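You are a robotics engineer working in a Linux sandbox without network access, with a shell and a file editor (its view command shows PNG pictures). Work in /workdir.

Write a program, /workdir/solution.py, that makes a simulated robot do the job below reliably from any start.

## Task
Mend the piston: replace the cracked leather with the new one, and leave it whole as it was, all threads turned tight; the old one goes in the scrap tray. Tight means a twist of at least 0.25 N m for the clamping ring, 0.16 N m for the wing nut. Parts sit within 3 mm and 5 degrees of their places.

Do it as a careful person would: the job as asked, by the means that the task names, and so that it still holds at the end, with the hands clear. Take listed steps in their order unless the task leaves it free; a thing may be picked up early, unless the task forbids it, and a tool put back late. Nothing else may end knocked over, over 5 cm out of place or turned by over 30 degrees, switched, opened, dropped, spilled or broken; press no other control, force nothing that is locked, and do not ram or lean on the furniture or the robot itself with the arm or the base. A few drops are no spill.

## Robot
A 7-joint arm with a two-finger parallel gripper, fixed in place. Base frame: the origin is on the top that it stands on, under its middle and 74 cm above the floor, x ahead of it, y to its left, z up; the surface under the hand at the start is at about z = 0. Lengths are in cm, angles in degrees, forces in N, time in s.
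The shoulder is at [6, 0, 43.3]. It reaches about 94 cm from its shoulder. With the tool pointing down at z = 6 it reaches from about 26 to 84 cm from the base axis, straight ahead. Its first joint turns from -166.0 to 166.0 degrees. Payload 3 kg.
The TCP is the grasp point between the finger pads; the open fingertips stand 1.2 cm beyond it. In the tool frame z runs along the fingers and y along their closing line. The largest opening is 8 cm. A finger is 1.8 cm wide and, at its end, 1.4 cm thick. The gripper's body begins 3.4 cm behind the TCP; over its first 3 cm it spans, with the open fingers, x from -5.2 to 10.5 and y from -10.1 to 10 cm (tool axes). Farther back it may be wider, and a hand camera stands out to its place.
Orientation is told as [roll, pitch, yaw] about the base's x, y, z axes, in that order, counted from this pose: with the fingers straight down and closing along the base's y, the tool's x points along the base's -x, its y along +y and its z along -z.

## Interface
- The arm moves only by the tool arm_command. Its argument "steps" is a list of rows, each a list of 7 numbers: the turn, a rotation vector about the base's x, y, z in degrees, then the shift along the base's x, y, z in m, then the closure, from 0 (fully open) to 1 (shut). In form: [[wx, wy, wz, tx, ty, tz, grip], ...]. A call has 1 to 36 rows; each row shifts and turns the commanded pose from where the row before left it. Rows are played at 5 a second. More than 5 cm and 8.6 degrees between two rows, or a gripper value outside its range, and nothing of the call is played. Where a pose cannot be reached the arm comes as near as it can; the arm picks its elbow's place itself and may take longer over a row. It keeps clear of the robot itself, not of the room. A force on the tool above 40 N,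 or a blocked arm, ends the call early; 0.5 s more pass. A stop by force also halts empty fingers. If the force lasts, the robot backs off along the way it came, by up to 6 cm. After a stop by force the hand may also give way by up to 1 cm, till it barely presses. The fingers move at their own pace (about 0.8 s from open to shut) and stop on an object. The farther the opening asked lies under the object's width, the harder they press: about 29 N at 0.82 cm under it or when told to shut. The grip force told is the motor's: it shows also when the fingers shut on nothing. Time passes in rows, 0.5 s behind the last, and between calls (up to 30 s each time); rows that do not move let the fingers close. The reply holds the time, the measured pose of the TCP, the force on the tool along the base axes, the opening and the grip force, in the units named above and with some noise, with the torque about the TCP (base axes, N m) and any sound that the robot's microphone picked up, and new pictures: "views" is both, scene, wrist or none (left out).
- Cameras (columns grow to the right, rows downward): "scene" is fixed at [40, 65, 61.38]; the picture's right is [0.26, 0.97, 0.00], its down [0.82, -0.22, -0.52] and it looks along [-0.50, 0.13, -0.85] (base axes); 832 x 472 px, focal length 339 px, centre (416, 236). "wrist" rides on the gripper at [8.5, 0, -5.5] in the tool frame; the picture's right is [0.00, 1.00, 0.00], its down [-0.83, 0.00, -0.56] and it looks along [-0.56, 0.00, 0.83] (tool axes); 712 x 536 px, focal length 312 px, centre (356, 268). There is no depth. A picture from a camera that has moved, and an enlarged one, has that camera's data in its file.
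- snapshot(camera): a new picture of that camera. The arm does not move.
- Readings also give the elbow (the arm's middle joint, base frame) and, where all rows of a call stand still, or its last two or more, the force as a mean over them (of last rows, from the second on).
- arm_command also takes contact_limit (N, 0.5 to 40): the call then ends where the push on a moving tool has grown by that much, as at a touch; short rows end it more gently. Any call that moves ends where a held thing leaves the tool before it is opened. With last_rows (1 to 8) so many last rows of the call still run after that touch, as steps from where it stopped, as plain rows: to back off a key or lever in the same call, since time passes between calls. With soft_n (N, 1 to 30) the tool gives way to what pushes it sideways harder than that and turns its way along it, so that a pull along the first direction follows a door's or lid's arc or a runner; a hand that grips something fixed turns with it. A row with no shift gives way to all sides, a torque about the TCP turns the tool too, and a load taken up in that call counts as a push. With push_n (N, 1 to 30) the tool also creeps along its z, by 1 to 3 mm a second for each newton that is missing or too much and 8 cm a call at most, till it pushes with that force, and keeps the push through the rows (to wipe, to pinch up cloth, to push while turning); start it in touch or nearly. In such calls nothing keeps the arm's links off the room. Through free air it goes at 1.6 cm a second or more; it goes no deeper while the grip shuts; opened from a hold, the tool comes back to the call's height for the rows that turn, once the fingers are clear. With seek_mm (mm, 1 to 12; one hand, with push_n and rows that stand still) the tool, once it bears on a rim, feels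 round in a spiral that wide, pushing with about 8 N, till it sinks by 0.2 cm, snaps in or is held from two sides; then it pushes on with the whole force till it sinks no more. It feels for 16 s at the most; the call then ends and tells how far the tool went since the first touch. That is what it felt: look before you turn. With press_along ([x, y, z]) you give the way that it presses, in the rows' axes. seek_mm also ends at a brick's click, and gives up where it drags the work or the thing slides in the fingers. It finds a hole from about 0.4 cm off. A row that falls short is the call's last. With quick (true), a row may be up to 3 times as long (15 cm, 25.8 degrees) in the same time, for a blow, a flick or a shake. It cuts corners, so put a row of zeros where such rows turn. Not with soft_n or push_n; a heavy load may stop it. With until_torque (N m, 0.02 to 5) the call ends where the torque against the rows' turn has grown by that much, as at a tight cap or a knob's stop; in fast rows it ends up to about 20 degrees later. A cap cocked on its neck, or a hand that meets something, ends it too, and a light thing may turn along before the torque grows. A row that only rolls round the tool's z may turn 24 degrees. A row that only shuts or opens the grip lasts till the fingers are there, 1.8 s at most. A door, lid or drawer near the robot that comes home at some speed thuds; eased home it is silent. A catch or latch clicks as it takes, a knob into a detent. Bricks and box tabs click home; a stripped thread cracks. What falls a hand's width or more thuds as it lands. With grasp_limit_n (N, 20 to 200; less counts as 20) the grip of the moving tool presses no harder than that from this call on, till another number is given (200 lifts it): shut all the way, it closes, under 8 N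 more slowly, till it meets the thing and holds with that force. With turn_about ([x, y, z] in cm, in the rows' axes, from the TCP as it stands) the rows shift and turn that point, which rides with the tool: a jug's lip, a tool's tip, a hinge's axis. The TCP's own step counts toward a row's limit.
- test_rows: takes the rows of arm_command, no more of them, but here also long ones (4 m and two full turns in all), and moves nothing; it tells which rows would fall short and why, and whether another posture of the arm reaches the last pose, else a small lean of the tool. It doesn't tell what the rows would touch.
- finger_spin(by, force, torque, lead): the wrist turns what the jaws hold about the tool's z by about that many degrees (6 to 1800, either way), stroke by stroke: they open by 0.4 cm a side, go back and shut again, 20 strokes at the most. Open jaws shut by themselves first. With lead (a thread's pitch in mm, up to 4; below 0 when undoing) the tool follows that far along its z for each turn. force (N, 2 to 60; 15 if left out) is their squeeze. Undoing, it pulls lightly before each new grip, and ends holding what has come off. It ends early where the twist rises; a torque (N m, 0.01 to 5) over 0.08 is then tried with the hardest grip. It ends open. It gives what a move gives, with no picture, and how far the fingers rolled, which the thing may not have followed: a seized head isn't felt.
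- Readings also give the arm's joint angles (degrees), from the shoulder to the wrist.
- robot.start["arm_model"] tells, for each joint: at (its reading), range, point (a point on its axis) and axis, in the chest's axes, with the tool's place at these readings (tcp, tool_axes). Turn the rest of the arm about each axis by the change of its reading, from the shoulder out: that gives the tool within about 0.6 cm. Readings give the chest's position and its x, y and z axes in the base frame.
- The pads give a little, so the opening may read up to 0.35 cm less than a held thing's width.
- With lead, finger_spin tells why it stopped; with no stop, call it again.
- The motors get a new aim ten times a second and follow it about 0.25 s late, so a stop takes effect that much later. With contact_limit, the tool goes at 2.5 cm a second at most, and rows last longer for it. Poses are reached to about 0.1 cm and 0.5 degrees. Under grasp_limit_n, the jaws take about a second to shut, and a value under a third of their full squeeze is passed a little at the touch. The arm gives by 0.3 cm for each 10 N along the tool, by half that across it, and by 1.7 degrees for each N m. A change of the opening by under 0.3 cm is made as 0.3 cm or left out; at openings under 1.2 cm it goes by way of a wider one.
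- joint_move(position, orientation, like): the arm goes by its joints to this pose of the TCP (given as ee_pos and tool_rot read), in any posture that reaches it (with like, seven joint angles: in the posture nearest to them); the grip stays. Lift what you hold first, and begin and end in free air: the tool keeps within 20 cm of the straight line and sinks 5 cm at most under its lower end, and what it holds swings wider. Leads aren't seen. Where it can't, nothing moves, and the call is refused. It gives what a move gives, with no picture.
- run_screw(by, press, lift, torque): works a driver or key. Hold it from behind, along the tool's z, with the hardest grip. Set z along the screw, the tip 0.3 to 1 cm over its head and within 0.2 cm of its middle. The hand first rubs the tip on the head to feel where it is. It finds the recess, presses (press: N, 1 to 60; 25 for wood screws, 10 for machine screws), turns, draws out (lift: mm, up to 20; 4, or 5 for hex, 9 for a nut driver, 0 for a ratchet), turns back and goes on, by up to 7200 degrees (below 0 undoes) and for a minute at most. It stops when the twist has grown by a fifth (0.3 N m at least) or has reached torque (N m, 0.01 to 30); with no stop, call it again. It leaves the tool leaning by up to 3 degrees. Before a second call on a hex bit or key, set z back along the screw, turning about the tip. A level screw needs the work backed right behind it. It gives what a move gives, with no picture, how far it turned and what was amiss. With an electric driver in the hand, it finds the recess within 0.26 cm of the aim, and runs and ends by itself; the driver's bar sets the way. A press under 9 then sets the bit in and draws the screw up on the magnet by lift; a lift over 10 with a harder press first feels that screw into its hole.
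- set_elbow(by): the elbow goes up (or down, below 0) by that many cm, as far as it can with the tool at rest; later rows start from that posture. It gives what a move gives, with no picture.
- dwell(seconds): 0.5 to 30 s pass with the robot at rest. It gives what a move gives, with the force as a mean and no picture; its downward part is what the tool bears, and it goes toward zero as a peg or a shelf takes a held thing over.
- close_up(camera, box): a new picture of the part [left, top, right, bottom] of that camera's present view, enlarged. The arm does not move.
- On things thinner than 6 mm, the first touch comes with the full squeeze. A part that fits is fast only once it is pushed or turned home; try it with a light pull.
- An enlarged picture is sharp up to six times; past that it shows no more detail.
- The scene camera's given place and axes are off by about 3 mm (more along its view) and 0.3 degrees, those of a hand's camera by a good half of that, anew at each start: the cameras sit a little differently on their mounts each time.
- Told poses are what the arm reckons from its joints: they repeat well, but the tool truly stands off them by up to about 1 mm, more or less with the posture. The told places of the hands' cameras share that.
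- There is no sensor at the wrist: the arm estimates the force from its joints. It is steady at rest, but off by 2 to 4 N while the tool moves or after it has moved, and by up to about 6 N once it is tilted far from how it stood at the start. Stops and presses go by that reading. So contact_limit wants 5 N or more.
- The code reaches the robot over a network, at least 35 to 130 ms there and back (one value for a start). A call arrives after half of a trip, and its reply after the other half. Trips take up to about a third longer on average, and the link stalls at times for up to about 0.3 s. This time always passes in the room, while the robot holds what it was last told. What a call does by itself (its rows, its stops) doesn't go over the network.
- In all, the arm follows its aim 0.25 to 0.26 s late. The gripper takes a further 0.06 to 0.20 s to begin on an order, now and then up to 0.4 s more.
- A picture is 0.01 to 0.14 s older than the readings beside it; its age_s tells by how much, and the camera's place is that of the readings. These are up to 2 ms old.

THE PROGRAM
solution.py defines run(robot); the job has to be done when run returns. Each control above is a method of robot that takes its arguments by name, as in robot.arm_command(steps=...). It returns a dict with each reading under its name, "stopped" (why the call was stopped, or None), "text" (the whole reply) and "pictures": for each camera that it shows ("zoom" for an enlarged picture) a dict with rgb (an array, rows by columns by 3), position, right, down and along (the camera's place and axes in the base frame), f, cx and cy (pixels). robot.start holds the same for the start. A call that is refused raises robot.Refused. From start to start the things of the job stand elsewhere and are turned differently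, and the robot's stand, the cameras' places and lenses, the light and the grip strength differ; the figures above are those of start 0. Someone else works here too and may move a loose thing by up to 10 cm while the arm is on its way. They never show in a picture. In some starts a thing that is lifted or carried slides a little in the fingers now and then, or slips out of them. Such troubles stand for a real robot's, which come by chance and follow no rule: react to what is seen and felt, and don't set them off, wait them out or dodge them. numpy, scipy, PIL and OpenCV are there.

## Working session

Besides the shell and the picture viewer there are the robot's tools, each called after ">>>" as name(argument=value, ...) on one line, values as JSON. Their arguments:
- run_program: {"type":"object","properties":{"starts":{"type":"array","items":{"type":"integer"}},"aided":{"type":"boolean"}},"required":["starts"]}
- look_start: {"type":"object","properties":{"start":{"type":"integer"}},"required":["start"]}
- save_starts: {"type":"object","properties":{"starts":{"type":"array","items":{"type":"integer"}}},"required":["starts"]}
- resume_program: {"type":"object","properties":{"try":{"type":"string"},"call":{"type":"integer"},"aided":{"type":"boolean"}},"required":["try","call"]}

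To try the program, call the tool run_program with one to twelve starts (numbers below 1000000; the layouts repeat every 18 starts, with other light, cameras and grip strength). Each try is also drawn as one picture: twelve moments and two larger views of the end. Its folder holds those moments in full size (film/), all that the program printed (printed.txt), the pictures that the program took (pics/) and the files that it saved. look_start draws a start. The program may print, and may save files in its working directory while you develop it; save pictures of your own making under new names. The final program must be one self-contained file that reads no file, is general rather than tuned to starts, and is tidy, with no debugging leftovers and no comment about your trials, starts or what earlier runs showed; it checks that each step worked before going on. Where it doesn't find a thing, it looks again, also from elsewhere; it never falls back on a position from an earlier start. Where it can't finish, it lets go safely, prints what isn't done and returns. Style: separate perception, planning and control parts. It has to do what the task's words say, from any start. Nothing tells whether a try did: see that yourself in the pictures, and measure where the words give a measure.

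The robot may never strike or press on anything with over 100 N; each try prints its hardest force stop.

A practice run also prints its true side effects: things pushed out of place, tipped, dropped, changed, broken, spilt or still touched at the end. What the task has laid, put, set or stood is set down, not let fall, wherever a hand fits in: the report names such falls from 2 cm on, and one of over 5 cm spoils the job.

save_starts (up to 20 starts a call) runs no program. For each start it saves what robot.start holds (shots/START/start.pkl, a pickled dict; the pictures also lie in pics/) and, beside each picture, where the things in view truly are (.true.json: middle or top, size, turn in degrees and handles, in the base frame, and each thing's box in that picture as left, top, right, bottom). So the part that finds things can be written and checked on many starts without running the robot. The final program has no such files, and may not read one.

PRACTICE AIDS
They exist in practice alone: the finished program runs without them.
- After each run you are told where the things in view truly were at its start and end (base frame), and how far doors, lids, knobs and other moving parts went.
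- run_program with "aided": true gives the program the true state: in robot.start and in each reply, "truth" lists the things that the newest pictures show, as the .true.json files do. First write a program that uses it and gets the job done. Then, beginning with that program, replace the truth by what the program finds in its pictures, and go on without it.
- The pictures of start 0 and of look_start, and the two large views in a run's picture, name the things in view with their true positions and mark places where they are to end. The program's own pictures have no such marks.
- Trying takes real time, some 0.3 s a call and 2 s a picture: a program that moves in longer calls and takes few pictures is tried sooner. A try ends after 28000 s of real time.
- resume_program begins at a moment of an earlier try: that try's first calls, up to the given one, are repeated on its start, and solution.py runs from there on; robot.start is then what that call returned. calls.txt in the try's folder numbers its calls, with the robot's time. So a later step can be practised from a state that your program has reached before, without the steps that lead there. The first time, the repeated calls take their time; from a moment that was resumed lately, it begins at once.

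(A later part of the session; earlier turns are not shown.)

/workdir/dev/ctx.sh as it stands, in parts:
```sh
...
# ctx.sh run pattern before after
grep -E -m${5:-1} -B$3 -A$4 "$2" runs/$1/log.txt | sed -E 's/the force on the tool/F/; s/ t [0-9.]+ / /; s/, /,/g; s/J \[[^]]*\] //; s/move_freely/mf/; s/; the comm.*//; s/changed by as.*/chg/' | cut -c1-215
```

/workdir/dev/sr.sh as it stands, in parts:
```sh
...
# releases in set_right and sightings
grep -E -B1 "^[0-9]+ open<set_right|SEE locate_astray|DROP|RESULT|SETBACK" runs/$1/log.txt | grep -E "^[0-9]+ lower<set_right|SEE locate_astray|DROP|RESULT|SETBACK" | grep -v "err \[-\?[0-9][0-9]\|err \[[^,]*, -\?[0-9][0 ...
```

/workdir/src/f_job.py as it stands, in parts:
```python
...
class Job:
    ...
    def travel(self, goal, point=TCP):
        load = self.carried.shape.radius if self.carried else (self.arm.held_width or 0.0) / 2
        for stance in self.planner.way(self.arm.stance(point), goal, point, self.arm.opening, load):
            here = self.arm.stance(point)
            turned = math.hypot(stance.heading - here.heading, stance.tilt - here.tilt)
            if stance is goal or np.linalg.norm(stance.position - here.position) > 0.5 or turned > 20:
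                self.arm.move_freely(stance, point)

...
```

```bash
cd /workdir; c(){ sed -E 's/ t [0-9.]+ / /; s/move_freely/mf/; s/, /,/g; s/the force on the tool/F/; s/; the comm.*//; s/changed by as.*/chg/' | cut -c1-230; }; awk '/^606 /,/^618 /' runs/040_start81/log.txt | c; echo ...; awk '/^634 /,/^642 /' runs/040_start81/log.txt | c; echo; echo == 77;  awk '/^620 /,/^627 /' runs/040_start77/log.txt | c
```

```text
606 mf<travel<_travel [30.24,20.74,16.52] [-0.3,24.9,78.6] F [-1.3,-1.7,-3.1] Mz -0.03 w 7.99 J [-17,17,58,154,-41,47,0]   
  SEE locate_astray wing nut q 0.82 at [28.48,12.09,0.14] yaw -168 lean 0.0 err [0.08,-0.01,0.14] true tilt 0 yaw -168.0 pic 607 9.1s
608 mf<travel<_travel [30.25,20.72,38.03] [0.2,24.9,79.0] F [-1.6,-1.6,-3.7] Mz 0.0 w 7.99 J [-3,-36,48,149,9,76,-48]   
609 mf<travel<_travel [37.16,22.98,38.03] [0.0,19.9,36.2] F [-1.5,-3.6,-2.2] Mz -0.18 w 7.99 J [-20,-21,54,137,15,77,-14]   
610 mf<travel<_travel [37.05,22.92,38.01] [0.0,19.8,36.4] F [-1.1,-3.5,-1.6] Mz -0.19 w 7.99 J [-20,-22,54,137,15,77,-14]   
  ELBOW [0.3,19.8,36.5] | contact_force: [-0.9,-1.7,-0.2] | moment: [0.22,-0.03,0.11] | gripper_width: 7.99 | grasp_force: 0.0 | joint angles: [34.9,-12.4,1.4,137.8,0.5,74.4,-0.5] | elbow: [6.88,0.89,75.92] | chest position: [-0.0
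611 unwind<ease_elbow<recover [37.04,22.97,37.96] [0.3,19.8,36.5] F [-0.9,-1.7,-0.2] Mz 0.11 w 7.99 J [35,-12,1,138,0,74,0]   
612 open<pick_up<fit [37.04,22.96,37.96] [0.0,19.7,36.4] F [-0.7,-2.3,-0.6] Mz 0.07 w 4.0 J [35,-12,2,138,0,74,0]   
613 mf<travel<_travel [28.47,12.06,38.06] [-0.1,-0.4,12.4] F [-1.0,-1.6,-2.2] Mz 0.09 w 4.0 J [27,-56,1,172,1,64,15]   
614 mf<travel<_travel [28.53,12.03,29.97] [-0.3,0.2,12.3] F [-1.7,-1.7,-2.0] Mz 0.01 w 4.0 J [77,-73,-63,174,-61,77,59]  !!SHORT 
  !!SETBACK the arm was held up: the pose is out of reach [28.4,12.1,1.2] yaw -168.0 tilt 0
615 free_hand<_attempt<<module> [33.77,14.92,29.89] [-0.3,0.2,12.3] F [-1.8,-2.3,-1.9] Mz 0.23 w 4.0 J [90,-65,-70,164,-63,72,61]   
616 open<free_hand<_attempt [33.8,14.88,29.9] [-0.3,0.1,12.3] F [-1.9,-2.4,-2.0] Mz 0.19 w 5.0 J [90,-65,-70,164,-63,72,61]   
617 mf<travel<_travel [33.75,14.84,37.95] [-0.2,0.1,12.3] F [-1.3,-1.9,-2.0] Mz -0.17 w 5.0 J [89,-69,-56,158,-51,82,59]   
618 mf<travel<_travel [37.05,22.97,38.08] [0.0,20.1,36.6] F [-0.3,-2.6,-1.6] Mz -0.02 w 5.0 J [121,-54,-72,134,-40,93,38]   
...
634 lower<reach_down<pick_up [28.47,12.15,1.91] [0.1,0.2,13.0] F [-1.2,-2.1,-0.1] Mz 0.06 w 4.0 J [104,58,-40,154,122,40,-62]   
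635 lower<reach_down<pick_up [28.49,12.17,1.43] [0.1,0.1,13.0] F [-1.9,-1.3,-0.4] Mz 0.01 w 4.0 J [104,58,-39,153,123,40,-63]   
636 grip<close_on<pick_up [28.49,12.18,1.42] [-0.3,-0.1,13.0] F [-1.3,-1.6,-0.8] Mz 0.01 w 1.96 J [104,58,-39,153,123,40,-62] held [0.08,0.04,0.22] z1.2 y-167.0 t0  
637 rise<pick_up<fit [28.42,12.14,4.94] [-0.3,-0.1,13.0] F [-0.5,-2.1,-1.9] Mz -0.05 w 1.96 J [106,51,-44,158,118,37,-61] held [0.13,-0.01,0.24] z4.7 y-167.0 t0  
638 mf<travel<_travel [28.4,12.12,23.33] [-0.1,-0.1,13.1] F [-2.5,-0.4,-0.6] Mz 0.1 w 1.96 J [-48,11,84,152,156,-29,-136] held [0.1,0.0,0.23] z23.1 y-167.0 t0  
639 mf<travel<_travel [32.52,17.34,23.26] [-0.3,-0.4,92.9] F [-1.8,-2.4,-2.7] Mz -0.15 w 1.96 J [-18,17,60,141,152,-32,-209] held [0.04,0.02,0.16] z23.1 y-87.0 t0 !!SHORT 
  !!SETBACK the arm was held up: the pose is out of reach [32.5,17.3,23.1] yaw -87.0 tilt 0
640 mf<travel<_travel [38.99,11.39,23.06] [-0.3,-0.5,42.8] F [-0.9,-1.5,-1.6] Mz 0.14 w 1.96 J [-8,16,32,134,164,-33,-186] held [0.13,-0.0,0.26] z22.8 y-137.0 t0 !!SHORT 
  !!SETBACK the arm was held up: the pose is out of reach [38.9,11.3,22.8] yaw -137.0 tilt 0
641 mf<travel<_travel [40.23,10.16,22.89] [-0.1,-1.0,32.0] F [-0.8,-1.8,-2.2] Mz 0.15 w 1.96 J [-9,17,30,132,164,-33,-179] held [0.06,-0.03,0.19] z22.7 y-148.0 t1 !!SHORT 
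  !!SETBACK the arm was held up: the pose is out of reach [40.2,10.1,22.7] yaw -148.0 tilt 1
642 mf<travel<_travel [41.43,9.0,22.73] [0.0,-1.2,22.2] F [-1.7,-1.4,0.2] Mz 0.06 w 1.96 J [-9,18,27,131,165,-33,-172] held [0.03,0.01,0.23] z22.5 y-158.0 t1 !!SHORT 

== 77
620 mf<travel<_travel [62.72,6.03,38.0] [-0.2,19.9,6.1] F [-0.7,-0.8,0.3] Mz -0.06 w 7.96 J [-116,-44,105,96,35,93,-25]   
622 mf<travel<_travel [37.02,14.71,37.96] [0.3,-0.3,-48.5] F [-0.4,0.8,0.3] Mz -0.06 w 7.96 J [-51,-85,63,153,63,97,22]   
623 mf<travel<_travel [37.04,14.73,26.23] [-0.2,0.2,-48.3] F [-0.6,2.0,1.7] Mz 0.04 w 7.96 J [-50,-99,83,158,87,101,20]  !!SHORT 
  !!SETBACK the arm was held up: the pose is out of reach [39.0,12.3,0.9] yaw -172.0 tilt 122
624 open<free_hand<_attempt [37.05,14.71,26.21] [-0.2,0.2,-48.3] F [-0.9,2.0,1.9] Mz 0.02 w 7.96 J [-50,-99,83,158,87,101,20]   
625 mf<travel<_travel [37.04,14.69,37.99] [0.0,0.2,-48.3] F [-0.4,-0.5,-1.0] Mz -0.16 w 7.96 J [-51,-84,63,152,63,97,22]   
626 mf<travel<_travel [51.95,23.09,38.02] [0.1,20.2,27.1] F [-1.1,0.7,-0.7] Mz -0.05 w 7.96 J [-82,-56,88,108,45,98,-36]   
627 mf<travel<_travel [51.93,23.06,38.01] [0.1,20.0,26.8] F [-0.9,0.9,0.3] Mz -0.07 w 7.96 J [-82,-56,88,108,46,98,-36]   
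```

```bash
cd /workdir; c(){ sed -E 's/ t [0-9.]+ / /; s/move_freely/mf/; s/, /,/g; s/J \[[^]]*\] //; s/the force on the tool/F/; s/; the comm.*//; s/changed by as.*/chg/' | cut -c1-230; }; awk '/^215 /,/^244 /' runs/040_start83/log.txt | c; echo == 77;  awk '/^358 /,/^369 /' runs/040_start77/log.txt | c
```

```text
215 screw<unscrew<lift_off [47.04,18.02,9.33] [0.0,40.1,69.6] F [1.4,2.9,0.7] Mz 0.31 w 4.79 held [-0.51,0.03,0.66] z8.5 y-96.0 t0  
216 comes_up<unscrew<lift_off [47.03,18.02,9.33] [0.0,40.1,69.4] F [8.1,5.1,-14.5] Mz 0.28 w 4.79 held [-0.51,0.02,0.65] z8.5 y-96.0 t0  
217 comes_up<unscrew<lift_off [47.04,18.02,9.33] [0.0,40.1,69.4] F [3.4,2.2,0.7] Mz 0.3 w 4.79 held [-0.51,0.03,0.66] z8.5 y-96.0 t0  
218 open<regrip<unscrew [47.0,18.0,9.31] [0.0,40.1,69.4] F [-0.3,2.0,0.6] Mz 0.32 w 6.59   
219 mf<regrip<unscrew [47.07,17.9,9.29] [0.3,40.0,-20.4] F [1.1,1.4,-2.8] Mz 0.29 w 6.59   
220 grip<close_on<regrip [47.09,17.92,9.28] [0.4,39.9,-20.3] F [3.9,2.0,-2.8] Mz 0.34 w 4.79 held [-0.41,0.04,0.67] z8.5 y-96.0 t0  
221 screw<unscrew<lift_off [47.05,18.04,9.33] [0.3,39.9,70.0] F [1.8,2.1,1.5] Mz 0.33 w 4.79 held [-0.43,0.03,0.6] z8.6 y-5.0 t0  
222 comes_up<unscrew<lift_off [47.04,18.03,9.33] [0.3,39.9,69.9] F [7.6,5.3,-12.6] Mz 0.27 w 4.79 held [-0.44,0.02,0.59] z8.6 y-5.0 t0  
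223 comes_up<unscrew<lift_off [47.05,18.03,9.33] [0.3,39.9,69.9] F [3.5,2.9,1.6] Mz 0.33 w 4.79 held [-0.43,0.03,0.59] z8.6 y-5.0 t0  
224 open<regrip<unscrew [46.92,18.05,9.33] [0.3,39.9,69.9] F [-0.2,2.1,1.1] Mz 0.2 w 6.59   
225 mf<regrip<unscrew [47.0,17.91,9.28] [0.1,40.1,-20.5] F [0.9,1.3,-2.4] Mz 0.33 w 6.59   
226 grip<close_on<regrip [47.02,17.95,9.27] [0.2,40.1,-20.4] F [0.8,1.4,-2.4] Mz 0.27 w 4.79 held [-0.4,0.04,0.54] z8.6 y-6.0 t0  
227 screw<unscrew<lift_off [46.94,17.99,9.29] [-0.3,39.9,69.4] F [0.5,1.3,1.2] Mz 0.21 w 4.79 held [-0.47,-0.05,0.51] z8.6 y84.0 t0  
228 comes_up<unscrew<lift_off [46.94,17.98,9.62] [-0.2,40.0,69.5] F [0.2,1.9,-1.0] Mz 0.09 w 4.79 held [-0.47,0.05,0.55] z8.9 y85.0 t0  
229 rise<rise_clear<lift_off [47.02,17.97,11.09] [0.1,39.7,69.7] F [1.7,1.8,-2.2] Mz 0.07 w 4.73 held [-1.61,0.03,1.9] z8.6 y84.0 t0  in row 6: F chg
  !!SETBACK something held the hand back as it rose [47.0,18.0,8.6] yaw 84.0 tilt 0
230 rise<rise_clear<free_hand [46.99,17.96,11.18] [-0.2,39.7,69.5] F [0.7,1.7,-0.4] Mz 0.05 w 4.73 held [-1.68,0.01,1.96] z8.6 y84.0 t0  in row 3: F chg
  !!SETBACK something held the hand back as it rose [47.0,18.0,8.6] yaw 84.0 tilt 0
231 rise<rise_clear<free_hand [47.55,17.91,11.62] [-1.1,39.4,69.1] F [18.7,-5.1,6.5] Mz 0.32 w 3.08 held [-1.75,0.72,2.2] z8.8 y84.0 t8  in row 4: F chg
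  !!SETBACK something held the hand back as it rose [46.9,18.1,8.8] yaw 84.0 tilt 8
232 rise<rise_clear<free_hand [47.76,17.9,11.64] [-1.2,39.4,69.1] F [-1.0,1.2,0.8] Mz 0.28 w 2.72 held [-1.64,0.89,2.31] z8.8 y88.0 t7  in row 3: F chg
  !!SETBACK the part slipped from the fingers [46.9,18.0,8.8] yaw 88.0 tilt 7
233 open<free_hand<_attempt [47.77,17.9,11.64] [-1.1,39.4,69.2] F [-0.5,1.5,1.1] Mz 0.22 w 8.0   
234 rise<rise_clear<free_hand [47.78,17.92,17.06] [-1.2,39.4,69.2] F [-0.7,1.8,1.0] Mz 0.42 w 8.0   
STEP take_off clamping ring
235 mf<travel<_travel [47.75,17.78,17.5] [-1.0,-0.4,69.2] F [-0.7,1.2,0.0] Mz 0.2 w 8.0   
236 mf<travel<_travel [47.41,17.91,17.47] [-0.4,-0.3,69.2] F [-0.4,1.3,0.6] Mz 0.12 w 8.0   
  SEE locate_on_rod clamping ring q 0.81 at [46.94,17.96,7.19] yaw 0 lean 0.0 err [-0.06,-0.04,-0.01] true tilt 0 yaw 88.0 pic 237 0.0s
238 open<take_hold<lift_off [47.41,17.9,17.46] [-0.4,-0.3,69.2] F [-0.4,1.3,0.5] Mz 0.11 w 6.59   
239 mf<travel<_travel [47.23,17.9,17.92] [-0.2,39.8,-20.6] F [0.6,0.2,-2.0] Mz 0.15 w 6.59   
240 mf<travel<_travel [47.13,17.89,17.11] [-0.2,39.8,-20.4] F [1.0,1.0,-2.7] Mz 0.2 w 6.59   
241 lower<take_hold<lift_off [47.14,17.9,9.98] [-0.2,39.8,-20.4] F [1.5,0.3,-2.6] Mz 0.36 w 6.59   
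242 lower<take_hold<lift_off [47.07,17.91,9.58] [-0.2,39.8,-20.4] F [1.1,0.6,-2.9] Mz 0.35 w 6.59   
243 mf<take_hold<lift_off [47.07,17.9,9.58] [-0.2,39.8,-20.4] F [1.1,0.7,-3.1] Mz 0.35 w 6.59   
244 grip<close_on<take_hold [47.07,17.9,9.58] [-0.2,39.8,-20.4] F [1.0,0.5,-2.8] Mz 0.35 w 4.85 held [-0.55,0.07,0.82] z8.6 y88.0 t0  
== 77
```

```bash
cd /workdir && wc -l src/*.py && cat src/a_head.py && cat src/d_planning.py
```

```text
   88 src/a_head.py
  309 src/b_perception.py
  216 src/c_parts.py
  302 src/d_planning.py
  187 src/e_control.py
  623 src/f_job.py
 1725 total
"""Mends the pump piston: strips it, scraps the cracked leather and rebuilds it on the new one.

Lengths are in cm, angles in degrees, forces in N and twists in N m. The tool's orientation is a
heading (about the vertical) and a tilt (the hand's body leans toward the heading).
"""
import contextlib
import copy
import itertools
import math
from dataclasses import dataclass, replace

import cv2
import numpy as np
from scipy import ndimage
from scipy.optimize import least_squares
from scipy.spatial.transform import Rotation

UP = np.array([0.0, 0.0, 1.0])
FINGERS_DOWN = np.diag([-1.0, 1.0, -1.0])
FULL_OPENING = 8.0


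def turn(vector):
    """The rotation matrix of a rotation vector in degrees."""
    return Rotation.from_rotvec(vector, degrees=True).as_matrix()


def tool_axes(heading, tilt):
    return turn(heading * UP) @ turn([0.0, tilt, 0.0]) @ FINGERS_DOWN


def direction(heading):
    return turn(heading * UP)[:, 0]


def azimuth(vector):
    return math.degrees(math.atan2(vector[1], vector[0]))


def wrapped(angle, period=360):
    return (angle + period / 2) % period - period / 2


def at_height(point, z):
    return np.array([point[0], point[1], z], float)


def apart(a, b):
    """The distance between two points as seen from above."""
    return math.hypot(a[0] - b[0], a[1] - b[1])


def grid(*axes):
    return np.stack(np.meshgrid(*axes, indexing="ij"), -1).astype(float)


def span(reach, step):
    count = round(reach / step)
    return np.arange(-count, count + 1) * step


@dataclass(frozen=True)
class Pose:
    position: np.ndarray
    axes: np.ndarray

    @staticmethod
    def upright(position, yaw=0.0):
        return Pose(np.array(position, float), turn(yaw * UP))

    @property
    def yaw(self):
        return azimuth(self.axes[:, 0])

    @property
    def lean(self):
        return math.degrees(math.acos(np.clip(self.axes[2, 2], -1.0, 1.0)))

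    def outward(self, points):
        return points @ self.axes.T + self.position

    def inward(self, points):
        return (points - self.position) @ self.axes

    def nudged(self, change):
        """This pose after a shift (first three numbers) and a turn (last three)."""
        return Pose(self.position + change[:3], turn(change[3:]) @ self.axes)


# ----------------------------------------------------------------------------------------------
# Planning
# ----------------------------------------------------------------------------------------------

class Unfinished(Exception):
    """The job cannot go on."""


@dataclass(frozen=True)
class Stance:
    """Where a point that rides with the tool is to be, and how the tool is to be turned."""
    position: np.ndarray
    heading: float
    tilt: float

    def raised(self, height):
        return replace(self, position=self.position + height * UP)

    def at(self, z):
        return replace(self, position=at_height(self.position, z))

    def tool(self, point):
        axes = tool_axes(self.heading, self.tilt)
        return Pose(self.position - axes @ point, axes)

    def toward(self, other, share):
        return Stance(*(a + (b - a) * share for a, b in
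                        ((self.position, other.position), (self.heading, other.heading), (self.tilt, other.tilt))))


@dataclass(frozen=True)
class Hold:
    """A way of gripping a part that lies askew."""
    stance: Stance
    width: float
    leeway: float           # how much higher the fingers would still hold it
    release_tilt: float     # the tilt of the hand that brings the part most nearly upright
    cost: float


TCP = np.zeros(3)


class Kinematics:
    """The arm's joints, from the model that the robot gives."""

    def __init__(self, start):
        model = start["arm_model"]
        chest = Pose(np.array(start["chest position"]), np.array(start["chest axes"]).T)
        self.rest, self.limits = np.array(model["at"]), np.array(model["range"])
        self.points = chest.outward(np.array(model["point"]))
        self.axes = np.array(model["axis"]) @ chest.axes.T
        self.tool = Pose(chest.outward(np.array(model["tcp"])), chest.axes @ np.array(model["tool_axes"]).T)
        self.shoulder = self.points[0]

    def bearing(self, point):
        return azimuth(point - self.shoulder)

    def forward(self, angles):
        """For each row of joint angles: the joints' points and axes, the TCP and the tool's axes."""
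        rotation, shift = np.tile(np.eye(3), (len(angles), 1, 1)), np.zeros((len(angles), 3))
        points, axes = [], []
        for point, axis, change in zip(self.points, self.axes, (angles - self.rest).T):
            points.append(rotation @ point + shift)
            axes.append(rotation @ axis)
            joint = turn(axes[-1] * change[:, None])
            rotation = joint @ rotation
            shift = np.einsum("nij,nj->ni", joint, shift - points[-1]) + points[-1]
        return np.stack(points, 1), np.stack(axes, 1), rotation @ self.tool.position + shift, rotation @ self.tool.axes

    def inverse(self, positions, tools, headings, idle=2):
        """Joint angles, the joints' points and axes, and how far each pose is missed.

        The idle joint stays at 0: the third for a posture with the elbow up, the fifth for one with it swung out.
        """
        angles = np.array([(bearing, 35.0, 0.0, 100.0, 0.0, 45.0, bearing - heading)
                           for bearing, heading in zip(map(self.bearing, positions), headings)])
        for _ in range(40):
            points, axes, tcp, tool = self.forward(angles)
            error = np.hstack([positions - tcp, 30 * Rotation.from_matrix(tools @ tool.swapaxes(1, 2)).as_rotvec()])
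            jacobian = np.concatenate([np.cross(axes, tcp[:, None] - points), 30 * axes], -1)
            jacobian[:, idle] = 0.0
            change = np.linalg.solve(jacobian @ jacobian.swapaxes(1, 2) + 4 * np.eye(7), jacobian @ error[..., None])
            change = np.degrees(change[..., 0])
            angles += change / np.maximum(np.abs(change).max(1, keepdims=True) / 10, 1)
        return angles, points, axes, np.linalg.norm(error, axis=1)


class Planner:
    """Chooses stances and ways that the arm reaches and that keep clear of the things on the table.

    Things are upright cylinders (x, y, radius, height); the arm and the hand are balls (x, y, z, radius).
    """

    HAND = np.array([(0.0, y, -5.8, 2.6) for y in span(7.5, 2.5)] + [(0.0, y, -8.8, 3.2) for y in span(6, 3)]
                    + [(-3.2, y, -6.0, 2.2) for y in span(2, 2)] + [(4.5, 0, -6.2, 2.2), (8.3, 0, -6.3, 2.9)]
                    + [(0.0, 8.5, -11.8, 2.6), (0.0, 0.0, -13.5, 5.2), (0.0, 0.0, -19.0, 5.5), (0.0, 0.0, -24.0, 5.5)])
    # Share of the way from the wrist to the elbow, offset along the sixth joint's axis, and radius.
    FOREARM = np.array([(share, 0.0, 6.5) for share in np.linspace(0, 1, 8)]
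                       + [(0.0, 8.0, 5.0), (0.2, 9.0, 3.5), (0.4, 6.0, 4.5)])
    PALM_CORNERS = np.array([(-5.2, 0.0, -3.4), (10.5, 0.0, -3.4)])
    HOLDS = ((-24, -0.7), (-24, 0), (-12, 0), (0, 0), (20, 0), (40, 0), (40, 0.7))    # tilt, and how far off centre
    STRAIGHTEST_ELBOW = 30.0
    STEEP = 42.0    # beyond this tilt the elbow may swing far down to the side that the hand leans to
    EASY_JOINTS = {3: (42.0, 155.0), 4: (-80.0, 80.0), 5: (-10.0, 150.0)}

    def __init__(self, kinematics):
        self.kinematics = kinematics
        self.survey = None
        self.things = {}

    def note(self, name, position, radius, height):
        self.things[name] = np.array([[position[0], position[1], radius, height]])

    def note_piston(self, position):
        self.note("piston", position, 3.0, PISTON_HEIGHT)
        self.note("piston's foot", position, 6.5, 1.6)

    def note_tray(self, tray):
        rim = [(x, y, 0.0) for x in span(6.4, 0.8) for y in (-5.4, 5.4)]
        rim += [(x, y, 0.0) for x in (-6.4, 6.4) for y in span(4.8, 0.8)]
        self.things["tray"] = np.array([(x, y, 0.15, TRAY_HEIGHT) for x, y, _ in tray.outward(np.array(rim))])

    def forget(self, name):
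        self.things.pop(name, None)

    @staticmethod
    def fingertips(tool, opening):
        """The corners of the two fingertips."""
        corners = [(x, side * (opening / 2 + out), 1.2) for side in (-1, 1) for x in (-0.9, 0.9) for out in (0.0, 1.4)]
        return tool.outward(np.array(corners))

    def clutter(self, tool, opening):
        """How nearly the hand comes down on something other than bare table; 0 where it is well clear."""
        balls = tool.outward(self.HAND[:, :3])
        low = balls[balls[:, 2] - self.HAND[:, 3] < 2.5]
        return (3 * (2 - self.survey.bare(self.fingertips(tool, opening))).clip(0).mean()
                + 0.2 * (3 - self.survey.bare(low)).clip(0).sum())

    def touchdown(self, tilt, held):
        """The TCP's height at which the tilted hand, or the points that it holds, meet the table."""
        tool = Pose(np.zeros(3), tool_axes(0.0, tilt))
        corners = np.vstack([tool.outward(np.vstack([held, self.PALM_CORNERS])), self.fingertips(tool, 0.0)])
        return -min(corners[:, 2].min(), (tool.outward(self.HAND[:, :3])[:, 2] - self.HAND[:, 3]).min())

    def headings(self, position, step):
        """The headings that the wrist allows there."""
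        low, high = self.kinematics.bearing(position) - self.kinematics.limits[6, ::-1]
        return np.arange(low + 10, high - 10, step)

    def half_turn(self, position, yaw):
        """The heading, as near along this yaw as the wrist allows, that leaves room for half a turn to the left."""
        low, high = self.headings(position, 1)[[0, -1]] - (0, 180)
        return float(np.clip(yaw + 180 * round(((low + high) / 2 - yaw) / 180), low, high))

    def _gaps(self, balls, ignore):
        gaps = np.full(balls.shape[:-1], 50.0) if self.survey is None else self.survey.room(balls[..., :3])
        for name, cylinders in self.things.items():
            if name not in ignore:
                beside = np.linalg.norm(balls[..., None, :2] - cylinders[:, :2], axis=-1) - cylinders[:, 2]
                above = balls[..., None, 2] - cylinders[:, 3]
                gap = np.hypot(beside.clip(0), above.clip(0)) + np.maximum(beside, above).clip(max=0)
                gaps = np.minimum(gaps, gap.min(-1))
        return gaps - balls[..., 3]

    def _forearm(self, joints, joint_axes):
        frame = np.stack([joints[:, 3] - joints[:, 4], joint_axes[:, 5]], 1)
        return np.dstack([joints[:, 4:5] + self.FOREARM[:, :2] @ frame, np.tile(self.FOREARM[:, 2], (len(joints), 1))])

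    def assess(self, stances, point, opening, ignore=(), load=0.0):
        """For each stance the least gap to any thing, and the strain on the joints (infinite out of reach)."""
        tools = [stance.tool(point) for stance in stances]
        positions, axes = np.array([tool.position for tool in tools]), np.array([tool.axes for tool in tools])
        headings = [stance.heading for stance in stances]
        angles, joints, joint_axes, missed = self.kinematics.inverse(positions, axes, headings)
        fingers = [(0.0, side * (opening / 2 + out), z, radius) for side in (-1, 1)
                   for out, z, radius in ((0.7, 0.4, 0.9), (0.9, -1.0, 1.1), (1.3, -2.5, 1.4))]
        hand = np.vstack([self.HAND, fingers + ([(*point, load)] if load else [])])
        hand = np.dstack([positions[:, None] + hand[:, :3] @ axes.swapaxes(1, 2), np.tile(hand[:, 3], (len(tools), 1))])
        forearm = self._forearm(joints, joint_axes)
        steep = np.array([stance.tilt > self.STEEP for stance in stances])
        if steep.any():
            swung = self._forearm(*self.kinematics.inverse(positions, axes, headings, idle=4)[1:3])
            forearm = np.hstack([forearm, np.where(steep[:, None, None], swung, forearm)])
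        gaps = np.minimum(self._gaps(np.hstack([hand, forearm]), ignore).min(1), (forearm @ (0, 0, 1, -1)).min(1))
        low, high = self.kinematics.limits.T
        spare = np.minimum(angles - low, high - angles).min(1)
        strain = (1 - spare / 20).clip(0) + sum(np.abs(angles[:, joint] - angles[:, joint].clip(*easy)) / 15
                                                for joint, easy in self.EASY_JOINTS.items())
        reached = (missed < 0.1) & (spare > 0) & (angles[:, 3] > self.STRAIGHTEST_ELBOW)
        return gaps, np.where(reached, strain, np.inf)

    def choose(self, stances, point, opening, ignore=(), costs=0.0, enough=3.0):
        """The stance with the most room and the least strain and cost; None if none has room."""
        if not stances:
            return None
        gaps, strain = self.assess(stances, point, opening, ignore)
        merit = np.where(gaps > -0.2, np.minimum(gaps, enough), -np.inf) - strain - costs
        return stances[merit.argmax()] if np.isfinite(merit.max()) else None

    def holds(self, shape, pose):
        """The ways of gripping a part as it lies, with the fingertips above what it lies on.

        A grip across its axis lets the hand right it. One on its ends only serves to fetch it out of a corner.
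        """
        points, axis = pose.outward(shape.points), pose.axes[:, 2]
        floor = points[:, 2].min() if points[:, 2].min() > 0.4 else 0.0
        for heading in self.headings(pose.position, 6):
            ahead, closing = direction(heading), direction(heading + 90)
            askew = abs(closing @ axis) + 1.2 * shape.winged * np.abs(closing @ pose.axes)[:2].min()
            on_ends = abs(closing @ axis) > 0.8 and abs(ahead @ axis) < 0.1
            if askew > 0.5 and not on_ends:
                continue
            gripped = points[np.abs((points - pose.position) @ ahead) < 1.1] if on_ends else points
            across = gripped @ closing
            patches = [gripped[side > side.max() - 0.15] for side in (across, -across)]
            contact = np.mean([patch.mean(0) for patch in patches], 0)
            top = min(patch[:, 2].max() for patch in patches)
            lean = math.degrees(math.atan2(axis @ ahead, axis[2]))
            rests_on_side = np.ptp(points @ np.cross(closing, axis)) < 2 * shape.height
            for tilt, aside in self.HOLDS:
                tip = tool_axes(heading, tilt) @ (-0.9 * np.clip(tilt / 20, -1, 1), 0.0, 1.2)
                depth = np.clip(1 + (contact[2] - floor - 0.1) / tip[2], 0.25, 1)
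                stance = Stance(contact - depth * tip + aside * ahead, heading, tilt)
                leeway = max(top - (stance.position + tip)[2] - 0.3, 0.3)
                release, lean_left = (tilt, 90.0) if on_ends else self._righting(tilt, lean, rests_on_side)
                cost = lean_left / 12 + 2 * (lean_left > 40) + 3 * askew + abs(tilt) / 50 + 2 * abs(aside)
                if not floor:
                    tool, opening = stance.tool(TCP), np.ptp(across) + 1.4
                    lands_on_something = self.survey.bare(self.fingertips(tool, opening)).min() < 0
                    cost += self.clutter(tool, opening) + 12 * lands_on_something
                yield Hold(stance, np.ptp(across), leeway, release, cost)

    @staticmethod
    def _righting(tilt, lean, rests_on_side):
        """The tilt at which to let go of a leaning part that was gripped at this tilt, and the lean that is left.

        Beyond 45 degrees the palm keeps the part off the table, so it is left to tip upright by itself,
        and one that can rest on its side is turned over in two goes.
        """
        upright = wrapped(tilt - lean - 30) + 30
        release = float(np.clip(upright, -24, np.clip(upright - 35, 45, 62 if rests_on_side else 85)))
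        return release, abs(upright - release)

    def tilted_stroke(self, position, tilt, point, arc):
        """The middle heading of the best arc for turning the tilted hand about the piston."""
        headings = self.headings(position, 5)
        stances = [Stance(position, heading, tilt) for heading in headings]
        gaps, strain = self.assess(stances, point, FULL_OPENING, ("piston",))
        merit = np.minimum(gaps, 5.0) - strain.clip(max=50)
        merit = ndimage.minimum_filter1d(merit, round(arc / 5) + 1, mode="constant", cval=-99)
        return headings[(merit - 0.004 * np.abs(headings - self.kinematics.bearing(position))).argmax()]

    def within_easy_reach(self, place):
        shoulder = self.kinematics.shoulder
        reach = np.clip(apart(place, shoulder), 36.0, 66.0)
        return at_height(shoulder + reach * direction(self.kinematics.bearing(place)), place[2])

    def _lifted(self, stance, z):
        """The stance at that height, or lower where the outstretched arm does not rise so high."""
        outstretched = apart(stance.position, self.kinematics.shoulder) > 70
        return stance.at(min(z, max(stance.position[2], 23.0)) if outstretched else z)

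    def _crossings(self, start, goal):
        """Ways across, the lowest first: straight, or with the hand upright while it turns."""
        lowest = max(start.position[2], goal.position[2])
        for z in [lowest] + [z for z in (7.0, 11.0, 15.0, 18.0, 22.0, 27.0, 33.0) if z > lowest + 1]:
            ends = [self._lifted(start, z), self._lifted(goal, z)]
            upright = [Stance(self.within_easy_reach(at_height(end.position, z)), end.heading, 0.0) for end in ends]
            yield ends
            yield [ends[0], *upright, ends[1]]

    def way(self, start, goal, point, opening, load):
        """The stances that lead to the goal: up, across where there is room and no added strain, and down."""
        tried, end_gaps = [], None
        for corners in self._crossings(start, goal):
            stances = [a.toward(b, share) for a, b in zip(corners, corners[1:])
                       for share in np.linspace(0, 1, 24 // (len(corners) - 1))]
            gaps, strain = self.assess(stances, point, opening, load=load)
            end_gaps = gaps[[0, -1]] if end_gaps is None else end_gaps
            leeway = np.linspace(0, 12, len(stances))
            wanted = np.minimum(np.minimum(end_gaps[0] + leeway, end_gaps[1] + leeway[::-1]) - 0.3, 2.0)
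            strain = strain.clip(max=10)
            fault = (wanted - gaps).clip(0).max() + max(strain.max() - strain[[0, -1]].max() - 0.5, 0)
            tried.append((fault, corners + [goal]))
            if not fault:
                break
        return min(tried, key=lambda item: item[0])[1]

    def parking_places(self, piston):
        """Places on the bare table with room round them for the hand, the best first."""
        places = at_height(piston, 0) + grid(span(36, 1.5), span(36, 1.5), [0.0]).reshape(-1, 3)
        reach = np.linalg.norm((places - self.kinematics.shoulder)[:, :2], axis=1)
        beside_things = self._gaps(np.c_[places, np.zeros(len(places))], ())
        beside_tall = self.survey.room(places + 10 * UP)
        from_piston = np.linalg.norm(places - at_height(piston, 0), axis=1)
        usable = (self.survey.bare(places) > 5) & (beside_things > 5) & (reach > 30) & (reach < 68)
        cost = (np.abs(from_piston - 17) + 2 * (8 - beside_things).clip(0) + 2 * (9 - self.survey.bare(places)).clip(0)
                + (22 - beside_tall).clip(0) + 0.5 * (np.abs(reach - 48) - 8).clip(0))
        return places[usable][np.argsort(cost[usable])]
```

```bash
cd /workdir && cat src/e_control.py
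```

```text
# ----------------------------------------------------------------------------------------------
# Control
# ----------------------------------------------------------------------------------------------

class Setback(Exception):
    """A step went wrong in a way that allows another attempt."""


class Slipped(Setback):
    """The held part has left the fingers."""


class Arm:
    """Moves the tool and the fingers, and keeps track of the pose that the robot has been told."""

    def __init__(self, robot, kinematics):
        self.robot, self.reading = robot, robot.start
        self.closure = float(np.clip(1 - self.opening / FULL_OPENING, 0, 1))
        self.held_width = None
        self.kinematics = kinematics
        self._aim_at_tool()

    @property
    def tool(self):
        axes = Rotation.from_euler("xyz", self.reading["tool_rot"], degrees=True).as_matrix() @ FINGERS_DOWN
        return Pose(np.array(self.reading["ee_pos"], float), axes)

    @property
    def opening(self):
        return self.reading["gripper_width"]

    @property
    def twist(self):
        """The twist about the vertical with which the work resists being screwed down."""
        return self.reading["moment"][2]

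    def stance(self, point=TCP):
        return Stance(self.aim.outward(point), self.heading, self.tilt)

    def _aim_at_tool(self):
        self.aim = self.tool
        near_heading = self.kinematics.bearing(self.aim.position) - self.reading["joint angles"][6]
        _, closing, fingers = self.aim.axes.T
        heading = math.degrees(math.atan2(-closing[0], closing[1]))
        self.heading = heading + 360 * round((near_heading - heading) / 360)
        self.tilt = math.degrees(math.atan2(-fingers @ direction(heading), -fingers[2]))

    def _play(self, rows, **options):
        self.reading = self.robot.arm_command(steps=[[*map(float, row), self.closure] for row in rows], **options)
        short = any(key.startswith("out of reach") for key in self.reading)
        return self.reading["stopped"] or ("the pose is out of reach" if short else None)

    def _check_hold(self, stop):
        if self.held_width and ("left the tool" in (stop or "") or self.opening < 0.6 * self.held_width):
            self.held_width = None
            raise Slipped("the part slipped from the fingers")

    def move(self, goal, point=TCP, step=3.0, rate=8.0, **options):
        """Goes straight to a stance, by so many cm and degrees a row. Tells why it stopped early, if it did."""
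        start, origin = self.stance(point), self.aim
        angle = math.hypot(goal.heading - start.heading, goal.tilt - start.tilt)
        length = np.linalg.norm(goal.position - start.position)
        count = max(math.ceil(max(length / step, angle / rate)), 1)
        tools = [origin] + [start.toward(goal, share).tool(point) for share in np.linspace(0, 1, count + 1)]
        rows = [(*Rotation.from_matrix(b.axes @ a.axes.T).as_rotvec(degrees=True), *(b.position - a.position) / 100)
                for a, b in zip(tools, tools[1:])]
        stop = None
        while rows and not stop:
            stop, rows = self._play(rows[:36], **options), rows[36:]
        if not stop:
            self.aim, self.heading, self.tilt = tools[-1], goal.heading, goal.tilt
        elif "line" in stop and angle < 0.5:
            way = (goal.position - start.position) / length
            self.aim = Pose(origin.position + way * ((self.tool.position - origin.position) @ way), tools[-1].axes)
        else:
            self._aim_at_tool()
        self._check_hold(stop)
        return stop

    def move_freely(self, goal, point=TCP, **options):
        """A move through free air, which also corrects what is known of the commanded pose."""
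        stop = self.move(goal, point, **options)
        tool = self.tool
        miss = np.r_[tool.position - self.aim.position,
                     Rotation.from_matrix(tool.axes @ self.aim.axes.T).as_rotvec(degrees=True)]
        if stop or np.linalg.norm(miss[:3]) > 1.5 or np.linalg.norm(miss[3:]) > 5:
            self._aim_at_tool()
            raise Setback(f"the arm was held up: {stop or 'it did not get there'}")
        self.aim = self.aim.nudged(0.5 * miss)

    def lower(self, z, point=TCP, step=0.5, beyond=0.0):
        """Brings the point down to that height or so much beyond, slowly at the end, or until it touches.

        The force reading jumps at times, so a touch that comes early only counts when it is felt twice.
        Tells the point's height at the end.
        """
        touch = math.inf
        while True:
            slow = self.stance(point).position[2] < z + 0.7
            goal = self.stance(point).at(z - beyond if slow else z + 0.5)
            stop = self.move(goal, point, step=0.08 if slow else step, contact_limit=6)
            height = self.tool.outward(point)[2]
            if (slow and not stop) or (stop and (height < z + 0.1 or height > touch - 0.15)):
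                return height
            if stop:
                touch, step = height, 0.15

    def rise(self, height):
        """Goes up, and stops where something holds it back."""
        if self.move(self.stance().raised(height), step=0.5, contact_limit=12):
            raise Setback("something held the hand back as it rose")

    @property
    def wound_up(self):
        """Whether the elbow has wandered far round from its usual place."""
        return abs(self.reading["joint angles"][2]) > 50

    @property
    def folded(self):
        """Whether the elbow is bent as far as it goes."""
        return self.reading["joint angles"][3] > self.kinematics.limits[3, 1] - 3

    def unwind(self):
        tool = self.tool
        usual = self.kinematics.inverse(tool.position[None], tool.axes[None], [self.heading])[0][0]
        self.reading = self.robot.joint_move(position=self.reading["ee_pos"], orientation=self.reading["tool_rot"],
                                             like=usual.tolist())
        self._aim_at_tool()

    def feel_for_hole(self):
        stop = self._play([(0,) * 6] * 3, push_n=6, seek_mm=3, press_along=[0, 0, -1])
        self._aim_at_tool()
        self._check_hold(stop)

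    def open(self, width=FULL_OPENING):
        self.held_width = None
        self.closure = float(np.clip(1 - width / FULL_OPENING, 0, 1))
        self._work_fingers()

    def grip(self, width, tolerance):
        """Shuts the fingers. Tells whether they hold something of that width."""
        self.closure = 1.0
        self._work_fingers()
        self.held_width = self.opening if abs(self.opening - width) < tolerance else None
        return self.held_width is not None

    def _work_fingers(self):
        if self._play([(0,) * 6]):
            self._aim_at_tool()

    def comes_up(self):
        """Pulls lightly at what is gripped. Tells whether it is free; if not, the pull is let off again."""
        start, height = self.stance(), self.tool.position[2]
        self.move(start.raised(0.4))
        if self.tool.position[2] - height > 0.22:
            return True
        self.move(start)
        return False


class Eye:
    """Takes pictures with the hand camera."""

    def __init__(self, robot, arm):
        self.robot, self.arm = robot, arm
        self.mount = np.zeros(6)
        self.first = Picture(robot.start["pictures"]["wrist"], arm.tool, arm.opening, self.mount)
        self.wood = self.first.wood

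    def _picture(self, shot):
        return Picture(shot, self.arm.tool, self.arm.opening, self.mount, self.wood)

    def wide(self):
        picture = self._picture(self.robot.snapshot(camera="wrist")["pictures"]["wrist"])
        self.wood = picture.wood
        return picture

    def close(self, point, radius):
        """An enlarged picture of what lies within the radius of a point."""
        frame = np.array(self.first.colour.shape[1::-1])
        seen_from_first = self.first.tool.outward(self.arm.tool.inward(point))
        half = frame / 2 * np.clip(2 * radius * self.first.scale(seen_from_first) / frame[1], 1 / 6, 1)
        centre = np.clip(self.first.project(seen_from_first), half, frame - half)
        box = [int(side) for side in (*(centre - half), *(centre + half))]
        return self._picture(self.robot.close_up(camera="wrist", box=box)["pictures"]["zoom"])
```

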